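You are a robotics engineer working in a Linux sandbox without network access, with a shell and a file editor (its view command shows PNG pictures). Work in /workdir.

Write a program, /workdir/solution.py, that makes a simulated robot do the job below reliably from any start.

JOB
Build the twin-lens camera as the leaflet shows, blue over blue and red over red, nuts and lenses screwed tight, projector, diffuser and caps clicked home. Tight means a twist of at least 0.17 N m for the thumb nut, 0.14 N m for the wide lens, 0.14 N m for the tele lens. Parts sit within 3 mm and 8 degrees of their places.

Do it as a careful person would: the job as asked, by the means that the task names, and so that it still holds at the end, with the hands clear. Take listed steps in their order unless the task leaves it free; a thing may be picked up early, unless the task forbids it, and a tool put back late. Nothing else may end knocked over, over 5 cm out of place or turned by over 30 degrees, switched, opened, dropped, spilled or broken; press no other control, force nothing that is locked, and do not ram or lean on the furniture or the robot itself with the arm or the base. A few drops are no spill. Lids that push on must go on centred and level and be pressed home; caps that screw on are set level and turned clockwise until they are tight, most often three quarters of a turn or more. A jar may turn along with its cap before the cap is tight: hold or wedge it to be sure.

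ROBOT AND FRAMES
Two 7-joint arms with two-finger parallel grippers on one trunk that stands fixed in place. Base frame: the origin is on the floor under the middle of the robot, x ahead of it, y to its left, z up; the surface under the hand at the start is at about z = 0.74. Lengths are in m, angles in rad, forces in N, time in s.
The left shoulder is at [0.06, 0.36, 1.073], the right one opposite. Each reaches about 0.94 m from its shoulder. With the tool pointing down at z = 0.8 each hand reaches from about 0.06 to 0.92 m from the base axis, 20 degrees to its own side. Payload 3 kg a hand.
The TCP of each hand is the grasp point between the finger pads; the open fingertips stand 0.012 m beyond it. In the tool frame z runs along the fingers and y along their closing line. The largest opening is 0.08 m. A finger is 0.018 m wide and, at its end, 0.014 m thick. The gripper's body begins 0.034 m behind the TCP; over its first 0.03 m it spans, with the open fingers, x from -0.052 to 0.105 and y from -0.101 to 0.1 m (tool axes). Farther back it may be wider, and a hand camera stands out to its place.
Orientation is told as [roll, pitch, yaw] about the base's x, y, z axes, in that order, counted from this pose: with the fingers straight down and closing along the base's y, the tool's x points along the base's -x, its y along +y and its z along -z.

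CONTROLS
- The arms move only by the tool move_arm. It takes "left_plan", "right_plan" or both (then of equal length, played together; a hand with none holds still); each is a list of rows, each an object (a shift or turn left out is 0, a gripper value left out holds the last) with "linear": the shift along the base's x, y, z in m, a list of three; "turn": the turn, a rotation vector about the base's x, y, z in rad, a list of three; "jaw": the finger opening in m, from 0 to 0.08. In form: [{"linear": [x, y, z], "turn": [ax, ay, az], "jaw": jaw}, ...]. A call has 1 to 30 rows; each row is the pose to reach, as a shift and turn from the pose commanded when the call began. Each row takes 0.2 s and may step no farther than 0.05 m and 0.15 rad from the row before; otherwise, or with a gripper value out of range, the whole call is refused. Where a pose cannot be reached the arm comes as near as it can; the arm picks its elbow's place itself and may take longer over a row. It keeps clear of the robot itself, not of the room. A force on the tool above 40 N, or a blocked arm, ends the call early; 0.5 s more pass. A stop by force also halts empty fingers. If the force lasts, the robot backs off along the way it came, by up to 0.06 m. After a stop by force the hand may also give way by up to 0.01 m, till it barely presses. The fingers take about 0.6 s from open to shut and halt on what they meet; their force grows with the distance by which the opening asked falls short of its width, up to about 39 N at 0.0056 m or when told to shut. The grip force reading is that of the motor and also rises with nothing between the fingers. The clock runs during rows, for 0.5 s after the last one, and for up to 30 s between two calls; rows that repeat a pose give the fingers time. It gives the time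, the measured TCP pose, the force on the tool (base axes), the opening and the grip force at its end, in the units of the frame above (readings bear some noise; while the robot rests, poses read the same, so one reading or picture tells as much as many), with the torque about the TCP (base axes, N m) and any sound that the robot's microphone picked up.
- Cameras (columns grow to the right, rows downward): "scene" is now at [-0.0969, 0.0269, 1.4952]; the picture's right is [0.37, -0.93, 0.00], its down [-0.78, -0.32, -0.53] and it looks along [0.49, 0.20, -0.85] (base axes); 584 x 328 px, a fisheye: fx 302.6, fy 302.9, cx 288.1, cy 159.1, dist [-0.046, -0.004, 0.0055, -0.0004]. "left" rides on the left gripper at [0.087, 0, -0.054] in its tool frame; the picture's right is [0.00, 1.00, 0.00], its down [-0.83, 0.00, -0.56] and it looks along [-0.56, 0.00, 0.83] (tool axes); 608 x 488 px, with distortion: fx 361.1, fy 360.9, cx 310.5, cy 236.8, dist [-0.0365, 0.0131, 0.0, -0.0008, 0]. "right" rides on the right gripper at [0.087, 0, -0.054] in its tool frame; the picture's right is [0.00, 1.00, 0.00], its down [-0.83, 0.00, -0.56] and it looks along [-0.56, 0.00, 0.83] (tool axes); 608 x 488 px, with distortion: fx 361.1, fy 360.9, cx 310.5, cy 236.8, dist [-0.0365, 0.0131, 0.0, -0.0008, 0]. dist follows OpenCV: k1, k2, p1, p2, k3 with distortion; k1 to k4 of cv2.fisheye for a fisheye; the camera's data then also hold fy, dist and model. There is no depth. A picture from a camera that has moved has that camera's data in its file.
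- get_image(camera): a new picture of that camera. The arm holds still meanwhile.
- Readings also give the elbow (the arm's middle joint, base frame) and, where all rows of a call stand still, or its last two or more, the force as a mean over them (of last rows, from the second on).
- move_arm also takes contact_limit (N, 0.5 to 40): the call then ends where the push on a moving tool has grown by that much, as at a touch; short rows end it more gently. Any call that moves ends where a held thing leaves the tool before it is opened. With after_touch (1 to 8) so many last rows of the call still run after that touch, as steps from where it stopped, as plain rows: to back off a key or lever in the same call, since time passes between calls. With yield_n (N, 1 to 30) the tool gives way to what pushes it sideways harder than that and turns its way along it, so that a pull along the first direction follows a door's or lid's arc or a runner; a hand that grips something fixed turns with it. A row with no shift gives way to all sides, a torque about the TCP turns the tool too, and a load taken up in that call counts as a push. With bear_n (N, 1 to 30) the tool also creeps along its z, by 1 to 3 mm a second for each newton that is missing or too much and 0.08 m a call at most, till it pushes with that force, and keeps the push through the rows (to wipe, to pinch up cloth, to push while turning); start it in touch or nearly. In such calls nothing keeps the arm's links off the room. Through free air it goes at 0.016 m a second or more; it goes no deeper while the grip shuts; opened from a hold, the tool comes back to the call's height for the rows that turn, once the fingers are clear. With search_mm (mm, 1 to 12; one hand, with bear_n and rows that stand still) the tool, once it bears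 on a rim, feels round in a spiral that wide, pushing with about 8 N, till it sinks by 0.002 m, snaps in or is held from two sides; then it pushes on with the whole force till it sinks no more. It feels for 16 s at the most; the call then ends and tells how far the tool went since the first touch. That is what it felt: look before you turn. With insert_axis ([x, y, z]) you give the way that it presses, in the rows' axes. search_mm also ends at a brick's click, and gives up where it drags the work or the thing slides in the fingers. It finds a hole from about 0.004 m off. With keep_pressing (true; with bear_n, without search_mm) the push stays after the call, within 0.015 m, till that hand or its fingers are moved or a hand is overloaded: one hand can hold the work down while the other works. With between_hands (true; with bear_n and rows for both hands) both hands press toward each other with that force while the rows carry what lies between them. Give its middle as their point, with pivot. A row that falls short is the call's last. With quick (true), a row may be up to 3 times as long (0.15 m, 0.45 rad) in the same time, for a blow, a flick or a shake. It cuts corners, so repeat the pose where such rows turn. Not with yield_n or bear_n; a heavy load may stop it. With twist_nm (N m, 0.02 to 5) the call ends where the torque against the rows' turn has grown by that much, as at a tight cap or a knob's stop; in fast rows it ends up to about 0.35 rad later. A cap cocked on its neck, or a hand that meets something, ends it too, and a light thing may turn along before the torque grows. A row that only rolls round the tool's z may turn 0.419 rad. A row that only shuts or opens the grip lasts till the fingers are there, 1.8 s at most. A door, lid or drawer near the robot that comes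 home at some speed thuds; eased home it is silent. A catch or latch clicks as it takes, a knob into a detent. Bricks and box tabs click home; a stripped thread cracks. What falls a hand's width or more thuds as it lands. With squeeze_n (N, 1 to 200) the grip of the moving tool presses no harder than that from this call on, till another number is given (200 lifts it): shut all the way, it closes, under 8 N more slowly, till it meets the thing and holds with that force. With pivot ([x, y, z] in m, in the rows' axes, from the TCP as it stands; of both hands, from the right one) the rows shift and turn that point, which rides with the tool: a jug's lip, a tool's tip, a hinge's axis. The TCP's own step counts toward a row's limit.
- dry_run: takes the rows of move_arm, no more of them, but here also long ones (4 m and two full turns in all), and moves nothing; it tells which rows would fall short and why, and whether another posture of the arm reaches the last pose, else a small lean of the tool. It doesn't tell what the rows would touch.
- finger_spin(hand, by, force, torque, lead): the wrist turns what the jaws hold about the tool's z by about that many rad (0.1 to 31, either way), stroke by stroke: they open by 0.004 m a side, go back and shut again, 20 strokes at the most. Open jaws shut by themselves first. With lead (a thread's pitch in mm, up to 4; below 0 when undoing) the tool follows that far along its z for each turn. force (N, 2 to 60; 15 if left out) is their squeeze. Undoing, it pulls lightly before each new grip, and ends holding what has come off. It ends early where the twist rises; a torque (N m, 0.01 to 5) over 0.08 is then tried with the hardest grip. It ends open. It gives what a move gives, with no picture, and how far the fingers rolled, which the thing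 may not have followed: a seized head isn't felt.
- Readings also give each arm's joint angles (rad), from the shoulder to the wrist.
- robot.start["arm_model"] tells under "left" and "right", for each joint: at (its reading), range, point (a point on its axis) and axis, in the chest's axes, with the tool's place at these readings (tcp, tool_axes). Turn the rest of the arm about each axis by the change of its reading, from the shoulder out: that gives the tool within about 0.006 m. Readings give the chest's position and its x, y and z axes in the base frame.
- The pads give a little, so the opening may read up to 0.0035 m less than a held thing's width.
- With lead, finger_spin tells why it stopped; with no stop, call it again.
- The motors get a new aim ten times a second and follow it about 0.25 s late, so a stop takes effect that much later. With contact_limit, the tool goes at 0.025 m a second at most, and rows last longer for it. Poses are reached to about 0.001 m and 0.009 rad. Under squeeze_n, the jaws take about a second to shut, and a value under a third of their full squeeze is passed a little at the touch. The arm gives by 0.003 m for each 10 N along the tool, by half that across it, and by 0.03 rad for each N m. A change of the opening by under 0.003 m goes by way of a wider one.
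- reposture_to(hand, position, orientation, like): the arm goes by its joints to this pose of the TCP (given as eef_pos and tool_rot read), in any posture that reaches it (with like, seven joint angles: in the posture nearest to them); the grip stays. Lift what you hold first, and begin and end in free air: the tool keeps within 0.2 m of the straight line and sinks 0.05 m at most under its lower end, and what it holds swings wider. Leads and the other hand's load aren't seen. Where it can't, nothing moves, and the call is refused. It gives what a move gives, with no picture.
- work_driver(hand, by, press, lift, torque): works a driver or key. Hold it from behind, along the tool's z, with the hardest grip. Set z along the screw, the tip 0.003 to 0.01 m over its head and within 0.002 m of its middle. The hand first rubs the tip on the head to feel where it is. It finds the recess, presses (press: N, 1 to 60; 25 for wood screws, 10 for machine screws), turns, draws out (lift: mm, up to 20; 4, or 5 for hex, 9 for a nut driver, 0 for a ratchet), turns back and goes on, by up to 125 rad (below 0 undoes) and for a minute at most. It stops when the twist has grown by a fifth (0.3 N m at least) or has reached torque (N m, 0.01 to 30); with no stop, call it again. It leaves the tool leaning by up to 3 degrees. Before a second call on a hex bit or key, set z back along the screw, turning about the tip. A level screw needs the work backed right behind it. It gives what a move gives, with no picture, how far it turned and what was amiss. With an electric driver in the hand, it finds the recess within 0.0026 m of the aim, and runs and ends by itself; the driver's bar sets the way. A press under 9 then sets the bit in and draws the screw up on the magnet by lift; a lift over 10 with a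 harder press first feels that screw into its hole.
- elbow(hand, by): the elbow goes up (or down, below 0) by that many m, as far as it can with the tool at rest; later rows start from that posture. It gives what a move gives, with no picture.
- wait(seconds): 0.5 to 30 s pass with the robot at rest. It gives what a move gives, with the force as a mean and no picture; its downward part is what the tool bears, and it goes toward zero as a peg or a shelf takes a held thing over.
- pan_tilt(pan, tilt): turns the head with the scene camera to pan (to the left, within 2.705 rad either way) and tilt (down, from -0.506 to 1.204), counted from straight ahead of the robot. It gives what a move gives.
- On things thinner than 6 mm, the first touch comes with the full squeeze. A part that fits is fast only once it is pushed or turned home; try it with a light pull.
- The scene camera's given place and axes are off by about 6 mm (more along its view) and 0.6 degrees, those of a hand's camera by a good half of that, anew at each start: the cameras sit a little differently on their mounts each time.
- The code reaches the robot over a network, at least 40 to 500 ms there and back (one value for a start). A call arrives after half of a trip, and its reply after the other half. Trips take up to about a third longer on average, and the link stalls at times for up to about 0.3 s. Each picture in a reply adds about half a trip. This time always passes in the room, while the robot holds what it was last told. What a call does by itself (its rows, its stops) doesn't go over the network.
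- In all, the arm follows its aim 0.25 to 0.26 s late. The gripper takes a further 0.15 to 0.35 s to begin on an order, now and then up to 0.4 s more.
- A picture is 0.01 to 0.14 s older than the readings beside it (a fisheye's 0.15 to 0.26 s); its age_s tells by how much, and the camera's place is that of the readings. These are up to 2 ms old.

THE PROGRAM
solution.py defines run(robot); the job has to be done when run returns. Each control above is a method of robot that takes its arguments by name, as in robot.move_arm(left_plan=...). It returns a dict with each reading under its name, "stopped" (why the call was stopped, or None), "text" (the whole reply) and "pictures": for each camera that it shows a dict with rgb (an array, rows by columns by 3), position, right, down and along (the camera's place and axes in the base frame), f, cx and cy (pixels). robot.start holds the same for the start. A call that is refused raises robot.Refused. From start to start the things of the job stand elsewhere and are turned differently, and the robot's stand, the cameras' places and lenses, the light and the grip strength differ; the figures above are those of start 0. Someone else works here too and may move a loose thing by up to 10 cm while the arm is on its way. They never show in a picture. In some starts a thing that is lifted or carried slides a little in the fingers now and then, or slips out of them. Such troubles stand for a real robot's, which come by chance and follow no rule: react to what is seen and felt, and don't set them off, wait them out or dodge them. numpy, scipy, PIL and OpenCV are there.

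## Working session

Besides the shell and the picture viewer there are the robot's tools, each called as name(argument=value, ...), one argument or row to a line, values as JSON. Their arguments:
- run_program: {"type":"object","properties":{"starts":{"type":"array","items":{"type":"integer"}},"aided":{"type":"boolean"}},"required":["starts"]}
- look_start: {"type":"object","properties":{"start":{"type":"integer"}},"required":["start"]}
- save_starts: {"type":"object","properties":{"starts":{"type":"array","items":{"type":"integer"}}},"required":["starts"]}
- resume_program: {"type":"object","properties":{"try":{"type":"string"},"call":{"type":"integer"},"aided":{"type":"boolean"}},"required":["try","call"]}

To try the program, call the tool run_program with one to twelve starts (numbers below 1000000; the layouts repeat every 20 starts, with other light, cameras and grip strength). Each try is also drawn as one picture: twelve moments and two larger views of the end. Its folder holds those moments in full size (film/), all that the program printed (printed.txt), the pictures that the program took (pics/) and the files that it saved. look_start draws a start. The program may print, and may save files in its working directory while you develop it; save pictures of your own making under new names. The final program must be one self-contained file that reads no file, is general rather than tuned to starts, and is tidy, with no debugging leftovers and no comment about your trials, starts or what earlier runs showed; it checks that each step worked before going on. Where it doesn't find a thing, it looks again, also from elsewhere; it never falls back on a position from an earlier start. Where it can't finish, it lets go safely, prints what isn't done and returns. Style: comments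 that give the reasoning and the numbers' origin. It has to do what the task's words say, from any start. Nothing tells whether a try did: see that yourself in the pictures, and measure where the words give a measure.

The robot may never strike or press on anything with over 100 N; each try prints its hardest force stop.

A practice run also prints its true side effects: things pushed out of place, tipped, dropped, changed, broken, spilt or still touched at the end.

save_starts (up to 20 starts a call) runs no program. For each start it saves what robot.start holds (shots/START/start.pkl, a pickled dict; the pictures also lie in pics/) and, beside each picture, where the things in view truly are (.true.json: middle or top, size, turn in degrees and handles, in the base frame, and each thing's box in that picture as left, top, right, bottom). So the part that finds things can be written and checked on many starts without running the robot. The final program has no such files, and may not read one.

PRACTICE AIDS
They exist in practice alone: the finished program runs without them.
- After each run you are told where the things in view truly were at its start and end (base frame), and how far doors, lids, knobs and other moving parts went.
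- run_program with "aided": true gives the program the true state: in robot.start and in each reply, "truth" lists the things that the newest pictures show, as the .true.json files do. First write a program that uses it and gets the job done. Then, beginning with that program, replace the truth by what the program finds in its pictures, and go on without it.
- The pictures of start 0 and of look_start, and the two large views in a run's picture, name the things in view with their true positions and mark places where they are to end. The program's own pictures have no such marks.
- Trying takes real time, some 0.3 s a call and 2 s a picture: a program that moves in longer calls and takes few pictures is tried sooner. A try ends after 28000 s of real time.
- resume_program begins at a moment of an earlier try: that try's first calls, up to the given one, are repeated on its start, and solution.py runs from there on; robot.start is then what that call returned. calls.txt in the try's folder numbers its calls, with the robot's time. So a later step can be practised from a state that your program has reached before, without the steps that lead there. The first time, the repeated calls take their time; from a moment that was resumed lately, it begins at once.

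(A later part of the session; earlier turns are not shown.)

run_program(
  starts=[118],
  aided=true,
)

```text
start 118: the program ran to its end; ended at 490 s after 300 calls; force stops 0; side effects: none; picture: runs/018_start118/film.png
truly, at the start (base frame, m): camera base middle [0.539, 0.203, 0.771], turned -94.0 degrees; sensor board middle [0.384, 0.341, 0.747], turned 41.0 degrees; filter cell middle [0.442, 0.286, 0.747], turned 167.0 degrees; light baffle middle [0.483, 0.415, 0.751], turned 138.0 degrees; spacer middle [0.581, 0.029, 0.755], turned 154.0 degrees; sensor board middle [0.367, 0.145, 0.747], turned 134.0 degrees; filter cell middle [0.647, 0.296, 0.747], turned -17.0 degrees; light baffle middle [0.409, 0.478, 0.751], turned -75.0 degrees; spacer middle [0.702, 0.176, 0.755], turned -136.0 degrees; front plate middle [0.596, 0.532, 0.759], turned -115.0 degrees; thumb nut middle [0.441, 0.116, 0.747], turned -1.0 degrees; thumb nut middle [0.607, -0.042, 0.747], turned -27.0 degrees; dot projector middle [0.494, -0.119, 0.753], turned -67.0 degrees; diffuser middle [0.457, 0.232, 0.749], turned -66.0 degrees; wide lens middle [0.661, 0.122, 0.76], turned -178.0 degrees; lens cap middle [0.336, 0.054, 0.746], turned 124.0 degrees
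truly, at the end (base frame, m): camera base middle [0.541, 0.202, 0.771], turned -96.0 degrees; sensor board middle [0.543, 0.248, 0.768], turned 100.0 degrees; filter cell middle [0.442, 0.286, 0.747], turned 167.0 degrees; light baffle middle [0.483, 0.415, 0.751], turned 138.0 degrees; spacer middle [0.581, 0.029, 0.755], turned 154.0 degrees; sensor board middle [0.359, 0.195, 0.747], turned 89.0 degrees; filter cell middle [0.647, 0.296, 0.747], turned -17.0 degrees; light baffle middle [0.409, 0.478, 0.751], turned -75.0 degrees; spacer middle [0.702, 0.176, 0.755], turned -136.0 degrees; front plate middle [0.596, 0.532, 0.759], turned -115.0 degrees; thumb nut middle [0.441, 0.116, 0.747], turned -1.0 degrees; thumb nut middle [0.607, -0.042, 0.747], turned -27.0 degrees; dot projector middle [0.494, -0.119, 0.753], turned -67.0 degrees; diffuser middle [0.457, 0.232, 0.749], turned -66.0 degrees; wide lens middle [0.661, 0.122, 0.76], turned -178.0 degrees; lens cap middle [0.336, 0.054, 0.746], turned 124.0 degrees
3 T[-0.2  0.4 -0.7]
[175 272s]   pick board [ 0.  -0.2  0. ] 0.94 T[-0.2  0.6 -0.7]
[187 283s]   held [-0.5  0.1 16. ] 0.0264 0.91 T[-0.2  0.6 -0.7]
[193 293s]   grip [ 0.3 -0.  -0.1] 0.9 0.6 0.68 T[-0.4 -1.1 -0.5]tilt1
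[193 293s]   work [0.2 0.5 0. ] 0.0041 0.77
[193 293s]   host [0. 0. 0.] 0.0 0.79
[197 296s]   aim T[-1.9 -0.1  2.2]tilt1 T[-0.3 -0.4 -0.9]
[198 297s]   touch 11.2 
[199 314s]   search 11.6 
board: the board did not go in
[200 316s]   set down left board [ 0.4  0.2  0.8  0.   0.  -1.3]
[208 332s]   pick board [0.1 0.3 0. ] 0.95 T[-0.  -0.2 -0.7]
[211 334s]   pick board [ 0.2 -0.   0. ] 0.94 T[-0.3 -0.2 -0.7]
[216 339s]   held [-0.7  0.3 16.7] 0.0262 0.9 T[-0.6 -0.2 -0.7]
[222 346s]   grip [ 0.  -0.   0.4] 1.2 0.28 0.56 T[-0.8  0.4 -1.3]
[222 346s]   work [ 0.1 -0.3  0. ] 0.0002 0.88
[222 346s]   host [-0.  0.  0.] -0.0 0.54
[226 349s]   aim T[-2.5 -0.6  2.2] T[-0.4 -0.1 -0.9]
[227 350s]   touch 11.5 
[228 367s]   search 10.9 
board: the board did not go in
[229 369s]   set down left board [ 0.4  0.2  0.8 -0.   0.  -1.3]
[236 379s]   pick board [0.1 1.2 0. ] 0.92 T[-0.4  0.  -0.7]
[239 381s]   pick board [ 0.3 -0.2  0. ] 0.94 T[-0.7  0.3 -0.7]
[248 390s]   held [-0.3  0.3 16.2] 0.0258 0.88 T[-0.5  0.2 -0.7]
[251 398s]   unwind left 0.39 -> 0.206 [ 0.2 -0.2 -0.1  0.   0.   1. ]
[255 401s]   grip [ 0.1 -0.   0. ] 0.6 0.64 0.72 T[-0.  -0.1 -0.9]
[255 401s]   work [-0.3 -0.1  0. ] 0.0098 0.86
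[255 401s]   host [-0.1 -0.   0. ] -0.0001 0.5
[259 405s]   aim T[-0.3  0.6  1.8] T[-0.2 -0.  -0.9]
[260 406s]   touch 11.5 
[261 423s]   search 11.4 
board: the board did not go in
[262 424s]   set down left board [ 0.4  0.2  0.8 -0.  -0.  -1.3]
[269 438s]   pick board [ 0.7 -1.   0. ] 0.87 T[ 0.5 -0.2 -0.7]
[272 440s]   pick board [-0.1 -0.1  0. ] 0.91 T[ 0.6 -0.1 -0.7]
[281 449s]   held [ 0.3 -0.1 16.4] 0.026 0.87 T[ 0.4  0.8 -0.7]
[287 456s]   grip [ 0.7 -0.  -0.4] -0.6 0.34 0.54 T[-0.8  0.3 -0.8]
[287 456s]   work [-0.1  0.4  0. ] -0.0157 0.91
[287 456s]   host [0. 0. 0.] 0.0 0.79
[291 459s]   aim T[-3.1 -0.6  2.2] T[-0.1 -0.4 -0.9]
[292 460s]   touch 11.4 
[293 477s]   search 11.0 
board: the board did not go in
[294 479s]   set down left board [ 0.4  0.2  0.8  0.   0.  -1.3]
Stopped: the board did not go in. Not done: board, board, filter, filter, baffle, baffle, projector, spacer, spacer, plate, nut, nut, diffuser, wide, tele, blue cap, red cap.
[300 490s]   unwind left -0.37 -> -0.367 [-0.2 -0.5 -0.1  1.   0.   2. ]
[300 490s] real time 640 cpu 54
```

```bash
cd /workdir && ls -la . src dev runs | head -120 && wc -l src/*
```

```text
.:
total 112
drwxr-xr-x  8 agent agent  4096 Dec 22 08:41 .
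drwxr-xr-x 22 root  root   4096 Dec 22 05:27 ..
-rwxr-xr-x  1 agent agent   245 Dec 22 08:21 build.sh
drwxr-xr-x  2 agent agent  4096 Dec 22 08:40 dev
drwxr-xr-x  2 agent agent  4096 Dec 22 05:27 pics
drwxr-xr-x 37 agent agent  4096 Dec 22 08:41 runs
drwxr-xr-x 22 agent agent  4096 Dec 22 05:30 shots
-rw-r--r--  1 agent agent 70828 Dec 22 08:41 solution.py
drwxr-xr-x  2 agent agent  4096 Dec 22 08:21 src
drwxr-xr-x  3 agent agent  4096 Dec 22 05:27 start0

dev:
total 104
drwxr-xr-x 2 agent agent 4096 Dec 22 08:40 .
drwxr-xr-x 8 agent agent 4096 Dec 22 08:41 ..
-rw-r--r-- 1 agent agent 3961 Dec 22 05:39 ba.py
-rw-r--r-- 1 agent agent 1727 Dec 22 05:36 base.py
-rw-r--r-- 1 agent agent 1336 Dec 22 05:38 cam.py
-rw-r--r-- 1 agent agent 2833 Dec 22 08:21 debug.py
-rw-r--r-- 1 agent agent  452 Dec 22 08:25 ed.py
-rw-r--r-- 1 agent agent  504 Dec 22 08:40 joints.py
-rw-r--r-- 1 agent agent 5885 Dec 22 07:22 mech.py
-rw-r--r-- 1 agent agent 5497 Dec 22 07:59 mech2.py
-rw-r--r-- 1 agent agent  691 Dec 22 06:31 pics.py
-rw-r--r-- 1 agent agent  785 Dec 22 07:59 t_cal.py
-rw-r--r-- 1 agent agent 1980 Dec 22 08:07 t_det.py
-rw-r--r-- 1 agent agent 1048 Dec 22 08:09 t_det2.py
-rw-r--r-- 1 agent agent 1238 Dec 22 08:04 t_dim.py
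-rw-r--r-- 1 agent agent 3394 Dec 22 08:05 t_dim2.py
-rw-r--r-- 1 agent agent  701 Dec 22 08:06 t_dim3.py
-rw-r--r-- 1 agent agent 1802 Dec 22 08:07 t_dim4.py
-rw-r--r-- 1 agent agent 1150 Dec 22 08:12 t_map.py
-rw-r--r-- 1 agent agent 2389 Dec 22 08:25 t_plan.py
-rw-r--r-- 1 agent agent 1104 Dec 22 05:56 truth.py
-rw-r--r-- 1 agent agent 1035 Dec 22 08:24 util.py
-rw-r--r-- 1 agent agent 1768 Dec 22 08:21 vis.py
-rw-r--r-- 1 agent agent  469 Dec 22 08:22 x_hand.py

runs:
total 148
drwxr-xr-x 37 agent agent 4096 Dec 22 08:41 .
drwxr-xr-x  8 agent agent 4096 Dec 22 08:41 ..
drwxr-xr-x  4 agent agent 4096 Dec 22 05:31 002_start0
drwxr-xr-x  4 agent agent 4096 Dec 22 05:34 003_start0
drwxr-xr-x  4 agent agent 4096 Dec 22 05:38 004_start0
drwxr-xr-x  4 agent agent 4096 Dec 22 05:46 005_start0
drwxr-xr-x  4 agent agent 4096 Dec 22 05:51 006_start100
drwxr-xr-x  4 agent agent 4096 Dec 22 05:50 006_start101
drwxr-xr-x  4 agent agent 4096 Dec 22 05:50 006_start102
drwxr-xr-x  4 agent agent 4096 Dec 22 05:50 006_start103
drwxr-xr-x  4 agent agent 4096 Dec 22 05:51 006_start104
drwxr-xr-x  4 agent agent 4096 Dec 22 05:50 006_start105
drwxr-xr-x  4 agent agent 4096 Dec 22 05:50 006_start106
drwxr-xr-x  4 agent agent 4096 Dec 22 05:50 006_start107
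drwxr-xr-x  4 agent agent 4096 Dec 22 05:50 006_start108
drwxr-xr-x  4 agent agent 4096 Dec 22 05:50 006_start109
drwxr-xr-x  4 agent agent 4096 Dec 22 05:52 007_start110
drwxr-xr-x  4 agent agent 4096 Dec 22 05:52 007_start111
drwxr-xr-x  4 agent agent 4096 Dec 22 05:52 007_start112
drwxr-xr-x  4 agent agent 4096 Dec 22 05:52 007_start113
drwxr-xr-x  4 agent agent 4096 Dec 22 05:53 007_start114
drwxr-xr-x  4 agent agent 4096 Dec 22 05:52 007_start115
drwxr-xr-x  4 agent agent 4096 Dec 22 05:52 007_start116
drwxr-xr-x  4 agent agent 4096 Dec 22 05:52 007_start117
drwxr-xr-x  4 agent agent 4096 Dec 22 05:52 007_start118
drwxr-xr-x  4 agent agent 4096 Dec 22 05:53 007_start119
drwxr-xr-x  4 agent agent 4096 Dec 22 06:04 008_start118
drwxr-xr-x  4 agent agent 4096 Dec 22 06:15 009_start118
drwxr-xr-x  4 agent agent 4096 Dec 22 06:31 010_start118
drwxr-xr-x  4 agent agent 4096 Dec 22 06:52 011_start118
drwxr-xr-x  4 agent agent 4096 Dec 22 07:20 012_start118
drwxr-xr-x  4 agent agent 4096 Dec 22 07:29 013_start118
drwxr-xr-x  4 agent agent 4096 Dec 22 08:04 014_start118
drwxr-xr-x  4 agent agent 4096 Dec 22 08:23 015_start118
drwxr-xr-x  4 agent agent 4096 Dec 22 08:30 016_start118
drwxr-xr-x  4 agent agent 4096 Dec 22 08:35 017_start118
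drwxr-xr-x  4 agent agent 4096 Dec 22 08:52 018_start118

src:
total 92
drwxr-xr-x 2 agent agent  4096 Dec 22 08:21 .
drwxr-xr-x 8 agent agent  4096 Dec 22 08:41 ..
-rw-r--r-- 1 agent agent   708 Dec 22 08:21 p0_head.py
-rw-r--r-- 1 agent agent  9526 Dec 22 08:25 p1_models.py
-rw-r--r-- 1 agent agent 12911 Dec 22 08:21 p2_vision.py
-rw-r--r-- 1 agent agent  7727 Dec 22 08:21 p3_find.py
-rw-r--r-- 1 agent agent  7071 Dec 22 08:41 p4_arm.py
-rw-r--r-- 1 agent agent 13028 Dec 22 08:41 p5_bench.py
-rw-r--r-- 1 agent agent 17024 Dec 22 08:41 p6_job.py
   35 src/p0_head.py
  190 src/p1_models.py
  258 src/p2_vision.py
  158 src/p3_find.py
  159 src/p4_arm.py
  249 src/p5_bench.py
  345 src/p6_job.py
 1394 total
```

```bash
cd /workdir && cat src/p0* src/p1*
```

```text
"""Builds the twin-lens camera of the leaflet."""
from collections import namedtuple

import cv2
import numpy as np
from scipy.spatial import cKDTree
from scipy.spatial.transform import Rotation

MM = 0.001
UP = np.array([0.0, 0.0, 1.0])


def spin(vector):
    return Rotation.from_rotvec(vector).as_matrix()


def rz(angle):
    return spin(UP * angle)


def turn_between(start, end):
    return Rotation.from_matrix(end @ start.T).as_rotvec()


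def wrap(angle, period=2 * np.pi):
    return (angle + period / 2) % period - period / 2


def flat(vector):
    return float(np.hypot(vector[0], vector[1]))


def grid(*axes):
    return np.stack(np.meshgrid(*axes, indexing="ij"), -1).reshape(-1, len(axes))


# ---------------------------------------------------------------- the parts

# Colours that a pixel can be tested for. HOLE is a spot darker than all around it, PLAIN is
# light without such a spot. Polished walls mirror the table, so they may have ANY colour.
TABLE, DARK, LIGHT, GOLD, PURPLE, BLUE, RED, GREEN, HOLE, PLAIN, ANY = range(11)

Solid = namedtuple("Solid", "centre low high radius bore half top wall")


def tube(radius, low, high, top, wall=None, bore=0, at=(0, 0)):
    return Solid(np.array(at) * MM, low * MM, high * MM, radius * MM, bore * MM, None,
                 top, top if wall is None else wall)


def box(half, low, high, top, wall=None, at=(0, 0)):
    return Solid(np.array(at) * MM, low * MM, high * MM, None, None, np.array(half) * MM,
                 top, top if wall is None else wall)


def spot(radius, level, colour, bore=0, at=(0, 0)):
    """A flat mark: a tube just high enough to be seen on the face that bears it."""
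    return tube(radius, level, level + 0.02, colour, bore=bore, at=at)


# Sizes in mm, measured in close-up pictures, from the middle of each part's foot. On the base
# and the plate x runs from blue to red.
EYE_X, STUD_X, PIN_XY = 50, 98, 15
MODELS = {
    "base": [box((112.3, 35.5), 0, 18, LIGHT, ANY), tube(12.8, 18, 26, DARK, bore=8.8),
             box((22, 4.5), 18, 18.02, BLUE, at=(-EYE_X, -29.5)),
             box((22, 4.5), 18, 18.02, RED, at=(EYE_X, -29.5))]
    + [tube(2.9, 18, 62.3, ANY, at=(side * STUD_X, 0)) for side in (-1, 1)]
    + [tube(2.9, 18, 21.7, GOLD, at=at + (side * EYE_X, 0))
       for side in (-1, 1) for at in grid((-PIN_XY, PIN_XY), (-PIN_XY, PIN_XY))]
    + [tube(1.5, 21.7, 29, ANY, at=(side * EYE_X + pin, pin))
       for side in (-1, 1) for pin in (-PIN_XY, PIN_XY)],
    "board": [box((18.8, 18.8), 0, 2.2, GREEN), tube(13.3, 2.2, 14, DARK)]
    + [spot(3.4, 2.2, GOLD, 2.1, (side * PIN_XY, side * PIN_XY)) for side in (-1, 1)],
    "filter": [tube(9.7, 0.5, 14, GOLD, bore=8), tube(8, 0, 8.4, ANY)],
    "baffle": [tube(16.6, 0.5, 23, DARK, bore=14.5)],
    "projector": [tube(7.3, 0, 7.5, ANY), tube(10.7, 7.5, 27, PURPLE), spot(4, 27, ANY)],
    "spacer": [tube(7.7, 0, 30, LIGHT, ANY), spot(4.5, 30, HOLE)],
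    "plate": [box((110.8, 23.7), 0, 6.2, DARK), spot(8.8, 6.2, ANY)]
    + [spot(3.9, 6.2, ANY, at=(side * STUD_X, 0)) for side in (-1, 1)]
    + [tube(18.2, 6.2, 10, BLUE, bore=13.6, at=(-EYE_X, 0)), spot(13.6, 6.2, ANY, at=(-EYE_X, 0)),
       tube(14.3, 6.2, 10, RED, bore=9.7, at=(EYE_X, 0)), spot(9.7, 6.2, ANY, at=(EYE_X, 0))],
    "nut": [tube(6, 0, 4.2, ANY), tube(11.8, 4.2, 14, LIGHT, ANY), spot(3.4, 14, HOLE)],
    "diffuser": [tube(5, 0, 6.4, ANY), tube(11.8, 6.4, 16.2, LIGHT), spot(4, 16.2, PLAIN)],
    "wide": [tube(12, 0, 6.8, ANY), tube(19.9, 6.8, 13, BLUE), tube(19.9, 13, 39.3, DARK),
             tube(18.2, 39.3, 40.3, BLUE, DARK), spot(16, 40.3, ANY)],
    "tele": [tube(8, 0, 6.8, ANY), tube(15.8, 6.8, 13.3, RED), tube(15.8, 13.3, 58.4, DARK),
             tube(13.9, 58.4, 60.2, RED, DARK), spot(11.6, 60.2, ANY)],
    "blue cap": [tube(23, 0, 11.7, BLUE)],
    "red cap": [tube(18.4, 0, 11.7, RED)],
}
# The plate waits on two rails.
PLATE_REST = 14
RAILS = [box((6, 35), 0, PLATE_REST, ANY, at=(side * 75, 0)) for side in (-1, 1)]


class Thing:
    """A model with its place: the middle of its foot and its axes."""

    def __init__(self, kind, position, axes=np.eye(3), solids=None):
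        self.kind, self.position, self.axes = kind, np.array(position, float), axes
        self.solids = solids or MODELS[kind]
        self.height = max(solid.high for solid in self.solids)
        self.radius = max(solid.radius or flat(solid.half) for solid in self.solids)

    @property
    def yaw(self):
        return np.arctan2(self.axes[1, 0], self.axes[0, 0])

    @property
    def tilt(self):
        return np.arccos(np.clip(self.axes[2, 2], -1, 1))

    def point(self, local):
        return self.position + np.asarray(local) @ self.axes.T

    def local(self, point):
        return (point - self.position) @ self.axes

    def moved(self, shift, turn=(0, 0, 0)):
        return Thing(self.kind, self.position + shift, spin(turn) @ self.axes, self.solids)

    def within(self, frame):
        """The thing as seen from another thing's place and axes."""
        return Thing(self.kind, frame.local(self.position), frame.axes.T @ self.axes, self.solids)

    def on(self, frame):
        """The reverse of within."""
        return Thing(self.kind, frame.point(self.position), frame.axes @ self.axes, self.solids)

    def gaps(self, points):
        """For each solid, how far the nearest of the points is from it; negative inside."""
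        local, gaps = self.local(points), []
        for solid in self.solids:
            aside = local[:, :2] - solid.centre
            aside = (np.hypot(*aside.T) - solid.radius if solid.radius
                     else (abs(aside) - solid.half).max(1))
            beyond = np.maximum(solid.low - local[:, 2], local[:, 2] - solid.high)
            gaps.append(np.maximum(aside, beyond).min(initial=1))
        return np.array(gaps)

    def corners(self):
        """The corners of a box round the thing."""
        half = np.max([abs(s.centre) + (s.radius or s.half) for s in self.solids], 0)
        low = min(solid.low for solid in self.solids)
        return self.point(grid((-half[0], half[0]), (-half[1], half[1]), (low, self.height)))

    def cast(self, origin, rays):
        """Where each ray first meets the thing (in ray lengths), and the colour there."""
        origin, rays = self.local(origin), rays @ self.axes + 1e-12
        depth, colour = np.full(len(rays), np.inf), np.full(len(rays), TABLE)
        for solid in self.solids:
            start = origin[:2] - solid.centre
            faces = np.sort((np.array([solid.low, solid.high]) - origin[2]) / rays[:, 2:], 1)
            if solid.radius:
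                enter, leave = through_circle(start, rays[:, :2], solid.radius)
            else:
                near, far = (-solid.half - start) / rays[:, :2], (solid.half - start) / rays[:, :2]
                enter, leave = np.minimum(near, far).max(1), np.maximum(near, far).min(1)
            hit = np.maximum(enter, faces[:, 0])
            if solid.bore:
                enter, inner_wall = through_circle(start, rays[:, :2], solid.bore)
                hit = np.where((enter < hit) & (hit < inner_wall), inner_wall, hit)
            first = (hit > 0) & (hit < np.minimum(leave, faces[:, 1])) & (hit < depth)
            depth[first] = hit[first]
            colour[first] = np.where(hit == faces[:, 0], solid.top, solid.wall)[first]
        return depth, colour

    def edges(self, eye):
        """Points 2 mm apart on all rims and outlines as seen from eye, with their tangents."""
        eye, lines = self.local(eye), []

        def line(start, end):
            count = int(np.linalg.norm(end - start) / (2 * MM))
            if count:
                along = (np.arange(count)[:, None] + 0.5) / count
                lines.append(np.c_[start + along * (end - start), np.tile(end - start, (count, 1))])

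        for solid in self.solids:
            foot, head = (np.r_[solid.centre, level] for level in (solid.low, solid.high))
            ends = (head, foot) if solid.high - solid.low > 0.1 * MM else (head,)
            if solid.radius:
                for end, radius in [(e, solid.radius) for e in ends] + [(head, solid.bore)]:
                    angle = np.linspace(0, 2 * np.pi, int(np.pi * radius / MM), endpoint=False)
                    out = np.c_[np.cos(angle), np.sin(angle), 0 * angle]
                    lines.append(np.c_[end + radius * out, np.cross(UP, out)])
                to_eye = eye - foot
                graze = np.arccos(min(1, solid.radius / max(flat(to_eye), MM)))
                for angle in np.arctan2(to_eye[1], to_eye[0]) + np.array([-graze, graze]):
                    out = solid.radius * rz(angle)[:, 0]
                    line(foot + out, head + out)
            else:
                ring = np.c_[solid.half * [[-1, -1], [1, -1], [1, 1], [-1, 1]], np.zeros(4)]
                for k in range(4):
                    for end in ends:
                        line(end + ring[k - 1], end + ring[k])
        lines = np.vstack(lines)
        tangents = lines[:, 3:] / np.linalg.norm(lines[:, 3:], axis=1, keepdims=True)
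        return self.point(lines[:, :3]), tangents @ self.axes.T


def through_circle(start, steps, radius):
    """Where flat rays enter and leave a circle round the origin; a miss gives an empty span."""
    a, b = (steps ** 2).sum(1), steps @ start
    root = np.sqrt(np.maximum(b * b - a * (start @ start - radius ** 2), 0))
    return (-b - root) / a, (-b + root) / a


def merged(things):
    """One thing made of several that stand square on the first."""
    solids = []
    for thing in things:
        x, y, z = things[0].local(thing.position)
        solids += [s._replace(centre=s.centre + (x, y), low=s.low + z, high=s.high + z)
                   for s in thing.solids]
    return Thing(things[0].kind, things[0].position, things[0].axes, solids)


def fingers(position, axes, opening):
    """The two fingers, a little oversize, as a thing in the tool's axes."""
    inner = opening / 2 / MM
    solids = [box((10, 8), -9, 13, ANY, at=(0, side * (inner + 7.5))) for side in (-1, 1)]
    solids += [box((13, 13), -60, -5, ANY, at=(0, side * (inner + 16))) for side in (-1, 1)]
    return Thing("fingers", position, axes, solids)
```

```bash
cd /workdir && cat src/p2* src/p3*
```

```text
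# ---------------------------------------------------------------- seeing

def camera_axes(picture):
    axes = np.transpose([picture["right"], picture["down"], picture["along"]])
    return Rotation.from_matrix(axes).as_matrix()


class View:
    """A hand camera's picture, with its colour masks and the fingers that stand in it."""

    def __init__(self, picture, hand, mount, table_tint=None):
        self.hand, self.told_axes = hand, camera_axes(picture)
        self.focal = np.array([picture["f"], picture["fy"]])
        self.centre = np.array([picture["cx"], picture["cy"]])
        self.dist = np.array(picture["dist"], float)
        self.rgb = picture["rgb"].astype(np.float32)
        self.size = np.array(self.rgb.shape[1::-1])
        self.tint, self.masks = colour_masks(self.rgb, table_tint)
        self.remount(mount)

    def remount(self, mount):
        """Places the camera by its offset from the TCP and a small turn, in its own axes."""
        self.position = self.hand.position + self.told_axes @ mount[:3]
        self.axes = self.told_axes @ spin(mount[3:])

    def project(self, points):
        seen = (points - self.position) @ self.axes
        # Clipped well outside the picture, where the lens formula would fold back.
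        xy = np.clip(seen[..., :2] / np.maximum(seen[..., 2:], MM), -1.5, 1.5)
        x, y, r2 = xy[..., 0], xy[..., 1], (xy ** 2).sum(-1)
        k1, k2, p1, p2, k3 = self.dist
        gain = 1 + r2 * (k1 + r2 * (k2 + r2 * k3))
        bent = np.stack([x * gain + 2 * p1 * x * y + p2 * (r2 + 2 * x * x),
                         y * gain + 2 * p2 * x * y + p1 * (r2 + 2 * y * y)], -1)
        return bent * self.focal + self.centre

    def rays(self, pixels):
        bent = (np.reshape(pixels, (-1, 1, 2)) - self.centre) / self.focal
        xy = cv2.undistortPoints(bent, np.eye(3), self.dist).reshape(-1, 2)
        return np.c_[xy, np.ones(len(xy))] @ self.axes.T

    def on_level(self, pixels, level):
        rays = self.rays(pixels)
        return self.position + rays * (level - self.position[2]) / np.minimum(rays[:, 2:], -1e-3)

    def inside(self, pixels, margin=1):
        return ((pixels >= margin) & (pixels <= self.size - 1 - margin)).all(-1)

    def cast(self, things, rays):
        """Depth, colour and index of the first thing on each ray; -1 where there is none."""
        depth, colour = np.full(len(rays), np.inf), np.full(len(rays), TABLE)
        index = np.full(len(rays), -1)
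        for k, thing in enumerate(things):
            hit, shade = thing.cast(self.position, rays)
            first = hit < depth
            depth[first], colour[first], index[first] = hit[first], shade[first], k
        return depth, colour, index


def colour_masks(rgb, tint):
    """Sorts pixels by their colour relative to the teal table, which cancels the light's cast.

    Colours are log ratios. Relative to the table, (red/green, blue/green) is (0.22, 0) for grey,
    (1.15, 0) red, (-0.2, 0.5) blue, (0.55, 0.6) purple, (0.36, -0.7) gold and (-0.24, -0.26)
    green; the limits lie between those. Dark and light overlap, for gloss and shadow.
    """
    log = np.log(cv2.GaussianBlur(rgb, (0, 0), 0.7) + 4)
    ratios, light = log[..., ::2] - log[..., 1:2], log.mean(2)
    if tint is None:
        # Of the large areas in view the table is the least red.
        tint = np.array([np.percentile(ratios[..., 0], 10), np.median(ratios[..., 1])])
        for _ in range(3):
            tint = np.median(ratios[np.linalg.norm(ratios - tint, axis=2) < 0.08], 0)
    red, blue = np.moveaxis(ratios - tint, 2, 0)
    teal = np.hypot(red, blue) < 0.05
    light -= np.median(light[teal] if teal.any() else light)
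    grey = (red > 0.11) & (red < 0.45) & (abs(blue) < 0.2)
    # 25 px is wider than any part's bore looks from the nearest view.
    pit = cv2.morphologyEx(light, cv2.MORPH_BLACKHAT, np.ones((25, 25), np.uint8))
    masks = np.ones((ANY + 1,) + light.shape, bool)
    masks[TABLE] = (red > -0.12) & (red < 0.11) & (abs(blue) < 0.11) & (light > -1)
    masks[DARK] = grey & (light < -0.15) | (light < -0.6) & (red < 0.45) & (abs(blue) < 0.25)
    masks[LIGHT] = grey & (light > -0.35)
    masks[GOLD] = (blue < -0.22) & (red > 0.08)
    masks[PURPLE] = (blue > 0.2) & (red > 0.3)
    masks[BLUE] = (blue > 0.2) & (red < 0.17)
    masks[RED] = (red > 0.5) & (abs(blue) < 0.25)
    masks[GREEN] = (blue < -0.1) & (red < 0.08)
    masks[HOLE] = pit > 0.2
    masks[PLAIN] = masks[LIGHT] & (pit < 0.12)
    return tint, masks


def stencil(view, thing, others, halo):
    """Points on the thing that the view should show, with their colours.

    With halo, also points in a band of 2 to 5 mm round its outline, which should show the table.
    """
    outline = view.project(thing.corners())
    per_mm = view.focal[0] * MM / max((thing.position - view.position) @ view.axes[:, 2], 0.05)
    low = np.maximum(outline.min(0) - 6 * per_mm, 1)
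    high = np.minimum(outline.max(0) + 6 * per_mm, view.size - 2)
    if (high - low).min() < 4:
        return np.zeros((0, 3)), np.zeros(0, int)
    step = max(1, np.sqrt((high - low).prod() / 3000))
    columns, rows = (np.arange(a, b, step) for a, b in zip(low, high))
    rays = view.rays(grid(columns, rows))
    depth, colour, index = view.cast([thing, view.hand] + others, rays)
    keep = (index == 0) & (colour != ANY)
    if halo:
        empty = (index < 0).reshape(len(columns), -1).astype(np.uint8)
        away = cv2.distanceTransform(empty, cv2.DIST_L2, 3).ravel() * step / per_mm
        own = (index != 0).reshape(len(columns), -1).astype(np.uint8)
        near = cv2.distanceTransform(own, cv2.DIST_L2, 3).ravel() * step / per_mm
        band = (away > 2) & (near < 5 + step / per_mm)
        depth[band] = (thing.position - view.position) @ view.axes[:, 2]
        keep |= band
    return view.position + rays[keep] * depth[keep, None], colour[keep]


def agreement(view, points, colours):
    """How well stencils (one for each leading index) fit: 1 is perfect.

    Each colour counts alike, so a thin ring or a small hole weighs as much as a large wall.
    """
    pixels = np.clip(np.rint(view.project(points)).astype(int), 0, view.size - 1)
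    hits = view.masks[colours, pixels[..., 1], pixels[..., 0]]
    shares = [hits[..., colours == c].mean(-1) for c in set(colours) if (colours == c).sum() > 3]
    return np.prod(shares, 0) ** (1 / len(shares)) if shares else np.zeros(points.shape[:-2])


def match(view, thing, others=(), halo=False):
    return float(agreement(view, *stencil(view, thing, list(others), halo)))


def slide(view, thing, reach, turns=(0,), others=(), halo=True):
    """The thing at the level shift (within reach) and turn where its colours fit best."""
    points, colours = stencil(view, thing, list(others), halo)
    if not len(points):
        return thing
    # 80 points of each colour are enough to rank the places.
    few = np.concatenate([np.flatnonzero(colours == c)[::1 + (colours == c).sum() // 80]
                          for c in set(colours)])
    points, colours = points[few] - thing.position, colours[few]
    steps = np.linspace(-reach, reach, 1 + 2 * max(5, int(reach / (4 * MM))))
    shifts = grid(steps, steps, [0])
    scores = np.array([agreement(view, (thing.position + shifts)[:, None] + points @ rz(turn).T,
                                 colours) for turn in turns])
    best = scores >= scores.max() - 0.01
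    k = np.argmax(best.sum(1))
    return thing.moved(shifts[best[k]].mean(0), UP * turns[k])


Edges = namedtuple("Edges", "points normals pixels expected")


def find_edges(view, things, others, width):
    """Pairs the things' visible colour borders with the nearest strong edges in the picture."""
    points, tangents = map(np.vstack, zip(*(thing.edges(view.position) for thing in things)))
    pixels = view.project(points)
    along = view.project(points + tangents * 0.1 * MM) - pixels
    normals = along[:, ::-1] * (1, -1) / (np.linalg.norm(along, axis=1, keepdims=True) + 1e-9)
    keep = view.inside(pixels, width + 2)
    points, pixels, normals = points[keep], pixels[keep], normals[keep]
    if not len(points):
        return Edges(points, normals, pixels, 0)
    scene = [view.hand] + things + others
    # A point is hidden by anything more than 0.5% nearer the camera, or next to a finger.
    visible = view.cast(scene, points - view.position)[0] > 0.995
    (_, colour_a, index_a), (_, colour_b, index_b) = (
        view.cast(scene, view.rays(pixels + side * normals)) for side in (-1, 1))
    keep = visible & (colour_a != colour_b) & (index_a != 0) & (index_b != 0)
    keep &= (colour_a != PLAIN) & (colour_b != PLAIN)
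    points, pixels, normals = points[keep], pixels[keep], normals[keep]
    if not len(points):
        return Edges(points, normals, pixels, 0)
    offsets = np.arange(-width - 1, width + 1.1, 0.25)
    across = (pixels[:, None] + normals[:, None] * offsets[:, None]).astype(np.float32)
    profile = cv2.remap(view.rgb, across[..., 0], across[..., 1], cv2.INTER_LINEAR)
    profile = cv2.GaussianBlur(profile, (9, 1), 2, borderType=cv2.BORDER_REPLICATE)
    slope, offsets = np.linalg.norm(profile[:, 4:] - profile[:, :-4], axis=2), offsets[2:-2]
    peaks = (slope[:, 1:-1] >= slope[:, :-2]) & (slope[:, 1:-1] >= slope[:, 2:])
    appeal = slope[:, 1:-1] * peaks * np.exp(-0.5 * (offsets[1:-1] / width) ** 2)
    row, peak = np.arange(len(points)), appeal.argmax(1) + 1
    before, top, after = (slope[row, peak + k] for k in (-1, 0, 1))
    offset = offsets[peak] + 0.125 * (after - before) / np.maximum(2 * top - before - after, 1e-3)
    # Grain alone gives slopes of up to 4 grey levels a pixel.
    keep = (appeal.max(1) > 0) & (top > 5)
    found = pixels + normals * offset[:, None]
    return Edges(points[keep], normals[keep], found[keep], len(points))


def solve(residuals, spread, start):
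    """Robust Gauss-Newton on pixel residuals; spread is each unknown's prior deviation."""
    free, x = np.flatnonzero(spread), np.array(start, float)
    prior = np.diag(1 / np.asarray(spread, float)[free] ** 2)
    for scale in (2, 1, 0.5, 0.5):
        r = residuals(x)
        slopes = np.array([residuals(x + 1e-5 * np.eye(len(x))[k]) - r for k in free]) / 1e-5
        weighted = slopes / (1 + (r / scale) ** 2)
        x[free] -= np.linalg.solve(weighted @ slopes.T + prior, weighted @ r + prior @ x[free])
    return x


def fit(view, things, spread, others=(), axes=np.eye(3), widths=(4, 2, 1.5)):
    """Moves things as one body onto the picture's edges.

    spread gives the prior deviation of three shifts and three turns along axes; 0 holds one
    fixed. Returns the moved things and the share of their edges that lie within a pixel.
    """
    origin, x, share = things[0].position, np.zeros(6), 0

    def placed(x):
        shift, turn = axes @ x[:3], axes @ x[3:]
        arms = [thing.position - origin for thing in things]
        return [t.moved(shift + spin(turn) @ arm - arm, turn) for t, arm in zip(things, arms)]

    for width in widths:
        edges = find_edges(view, placed(x), list(others), width)
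        if len(edges.points) < 8:
            return placed(x), 0
        arms = (edges.points - origin - axes @ x[:3]) @ spin(axes @ x[3:])

        def residuals(x):
            points = origin + axes @ x[:3] + arms @ spin(axes @ x[3:]).T
            return ((view.project(points) - edges.pixels) * edges.normals).sum(1)

        x = solve(residuals, spread, x)
        share = (abs(residuals(x)) < 1).sum() / edges.expected
    return placed(x), share


def fit_mount(views, thing, mount, others=()):
    """Solves for the camera's mount and the thing's place together, from views all round it.

    An error of the mount turns with the hand while the thing stays put; that tells them apart.
    """
    others, x = list(others), np.zeros(10)
    # The priors are the stated mount errors, then a wide one for x, y and yaw and 1 mm for z.
    spread = np.r_[[4 * MM] * 3, [0.006] * 3, 0.02, 0.02, MM, 0.1]
    loose = (5 * MM, 5 * MM, 3 * MM, 0.005, 0.005, 0.03)
    seen = [fit(v, [slide(v, thing, 10 * MM, (0,), others)], loose, others)[0][0] for v in views]
    for width in (2, 2, 1.5):
        edges = [find_edges(view, [t], others, width) for view, t in zip(views, seen)]
        local = [t.local(e.points) for t, e in zip(seen, edges)]

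        def residuals(x):
            placed, rows = thing.moved(x[6:9], UP * x[9]), []
            for view, e, points in zip(views, edges, local):
                view.remount(mount + x[:6])
                rows.append(((view.project(placed.point(points)) - e.pixels) * e.normals).sum(1))
            return np.concatenate(rows)

        x = solve(residuals, spread, x)
        share = (abs(residuals(x)) < 1).sum() / max(1, sum(e.expected for e in edges))
        seen = [thing.moved(x[6:9], UP * x[9])] * len(views)
    return mount + x[:6], seen[0], share


# ---------------------------------------------------------------- finding

# For each small part, the colour of a blob that gives it away, the blob's height over the
# table, and the least and greatest width that the blob may have (mm).
SEEDS = {"board": (GREEN, 2, 15, 50), "filter": (GOLD, 8, 10, 30), "baffle": (DARK, 12, 22, 55),
         "projector": (PURPLE, 17, 14, 38), "spacer": (HOLE, 30, 3, 13), "nut": (HOLE, 14, 3, 11),
         "diffuser": (LIGHT, 12, 16, 36), "wide": (DARK, 24, 28, 70), "tele": (DARK, 32, 26, 70),
         "blue cap": (BLUE, 7, 32, 60), "red cap": (RED, 7, 26, 50)}
# Whole parts in plain sight match at over 0.85; other things that are taken for them, under 0.7.
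GOOD_MATCH = 0.72
# Parts that are not round, with the turn after which they look the same again.
KEYED = {"base": 2 * np.pi, "plate": 2 * np.pi, "board": np.pi}


def blobs(view, colour, level, least, most):
    """Where blobs of this colour and width (mm) would lie if they were at this level."""
    mask = view.masks[colour].astype(np.uint8)
    if colour == HOLE:
        mask &= cv2.blur(view.masks[LIGHT].astype(np.float32), (15, 15)) > 0.4
    elif colour == GREEN:
        # A board's barrel splits its green into corners, which are joined again here.
        mask = cv2.morphologyEx(mask, cv2.MORPH_OPEN, np.ones((3, 3), np.uint8))
        mask |= view.masks[DARK] & (cv2.dilate(mask, np.ones((9, 9), np.uint8)) > 0)
    _, _, stats, centres = cv2.connectedComponentsWithStats(mask)
    if len(stats) < 2:
        return np.zeros((0, 3))
    places = view.on_level(centres[1:], level)
    distance = (places - view.position) @ view.axes[:, 2]
    width = np.sqrt(stats[1:, cv2.CC_STAT_AREA] * 4 / np.pi) * distance / view.focal[0] / MM
    return places[(width > least) & (width < most) & (distance < 0.6)]


def in_sight(view, thing, others=()):
    """The share of the thing's outline that is in the picture and hidden by nothing else."""
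    points = thing.edges(view.position)[0][::3]
    hidden = view.cast([view.hand, *others], points - view.position)[0] < 0.995
    return float((view.inside(view.project(points), 2) & ~hidden).mean())


def spread_of(thing, shift=3 * MM, turn=0.05):
    """The prior for a thing that stands level at a known height."""
    return shift, shift, 0, 0, 0, turn if thing.kind in KEYED else 0


def locate(view, thing, reach, others=(), swing=0.1):
    """The thing fitted to the view, and its match.

    It is looked for within reach (m) and swing (rad) of where it is thought to be.
    """
    others, turns = list(others), (0,)
    if thing.kind in KEYED:
        # Steps that move the thing's rim by about 2.5 mm, the smallest turns first.
        turns = np.arange(0, swing, 2.5 * MM / thing.radius)
        turns = np.c_[turns, -turns].ravel()[1:]
    thing = slide(view, thing, reach, turns, others)
    (thing,), _ = fit(view, [thing], spread_of(thing), others)
    if thing.kind == "board":
        # Only the two gold rings tell a board from itself a quarter turn on.
        thing = max(thing, thing.moved(0, UP * np.pi / 2), key=lambda t: match(view, t, others))
    return thing, match(view, thing, others, halo=True)


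def guesses(view, kind, table):
    """Rough places for a kind of part; base and plate bear blue and red 100 mm apart."""
    if kind in SEEDS:
        colour, level, least, most = SEEDS[kind]
        return [Thing(kind, [x, y, table]) for x, y, _ in
                blobs(view, colour, table + level * MM, least, most)]
    found = []
    level, aside = (18, 29.5) if kind == "base" else (9, 0)
    for foot in (0,) if kind == "base" else (PLATE_REST, 0):
        for blue in blobs(view, BLUE, table + (foot + level) * MM, 12, 40):
            for red in blobs(view, RED, table + (foot + level) * MM, 12, 40):
                if abs(flat(red - blue) - 2 * EYE_X * MM) < 8 * MM:
                    axes = rz(np.arctan2(*(red - blue)[1::-1]))
                    middle = (red + blue) / 2 + axes @ [0, aside * MM, -level * MM]
                    found.append(Thing(kind, middle, axes))
    return found


def detect(view, kinds, table, others=()):
    """All things of these kinds that the view shows well, with their matches."""
    found, others = [], list(others)
    for kind in kinds:
        for guess in guesses(view, kind, table):
            if in_sight(view, guess, others) < 0.6 or match(view, guess, others, True) == 0 \
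                    and kind in ("spacer", "nut"):
                continue
            reach, swing = (12 * MM, np.pi / 2) if kind == "board" else (7 * MM, 0.03)
            thing, score = locate(view, guess, reach, others, swing)
            if score > GOOD_MATCH and in_sight(view, thing, others) > 0.7:
                found.append((score, thing))
    return found


def footprint_gap(thing, points):
    """How far points lie, seen from above, outside the thing; negative inside."""
    local, solid = thing.local(np.atleast_2d(points))[:, :2], thing.solids[0]
    if solid.half is None:
        return np.linalg.norm(local, axis=1) - thing.radius
    return (abs(local) - solid.half).max(1)


def elect(sightings, wanted):
    """Picks the things that most and best sightings agree on; wanted lists a kind for each."""
    def support(thing):
        return sum(score - 0.65 for score, other in sightings if other.kind == thing.kind
                   and flat(other.position - thing.position) < 12 * MM)

    chosen, wanted = [], list(wanted)
    for _, thing in sorted(sightings, key=lambda s: (s[1].kind in SEEDS, -support(s[1]), -s[0])):
        if thing.kind in wanted and all(footprint_gap(c, thing.position) > 3 * MM for c in chosen):
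            wanted.remove(thing.kind)
            chosen.append(thing)
    return chosen


class Ground:
    """A plan of the table in cells of 4 mm: where bare table has been seen."""

    CELL = 4 * MM

    def __init__(self, level):
        self.xs, self.ys = np.arange(0.1, 1.05, self.CELL), np.arange(-0.75, 0.95, self.CELL)
        self.cells = grid(self.xs, self.ys, [level]).reshape(len(self.xs), -1, 3)
        self.bare = np.zeros(self.cells.shape[:2], bool)
        self.seen = self.bare.copy()

    def add(self, view):
        pixels = np.rint(view.project(self.cells)).astype(int)
        inside = view.inside(pixels) & ((self.cells - view.position) @ view.axes[:, 2] > 0)
        bare = cv2.medianBlur(view.masks[TABLE].astype(np.uint8), 3) > 0
        self.seen |= inside
        self.bare[inside] |= bare[pixels[inside][:, 1], pixels[inside][:, 0]]

    def leaflet(self):
        """The middle and heading of the leaflet's lower edge, or None.

        That edge is 420 mm long, with bare table before it and beside it but none behind.
        """
        sign = np.where(self.bare, 1.0, -1.0) * self.seen
        steps = np.arange(-66, 67) * self.CELL
        offsets, best = grid(steps, steps, [0]), (0.7, None)
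        for heading in np.radians(np.arange(-46, 47, 2)):
            depth, side, _ = abs(offsets @ rz(heading)).T
            behind = (offsets @ rz(heading))[:, 0] > 0
            zones = ((1, ~behind & (depth < 0.012) & (side < 0.21)),
                     (-1, behind & (depth < 0.012) & (side < 0.21)),
                     (-1, behind & (depth < 0.06) & (side < 0.21)),
                     (1, (depth < 0.016) & (side > 0.21) & (side < 0.24)))
            kernel = sum(want * zone / zone.sum() for want, zone in zones) / len(zones)
            score = cv2.filter2D(sign, -1, kernel.reshape(len(steps), -1),
                                 borderType=cv2.BORDER_CONSTANT)
            if score.max() > best[0]:
                best = score.max(), (self.cells.reshape(-1, 3)[score.argmax()], heading)
        return best[1]
```

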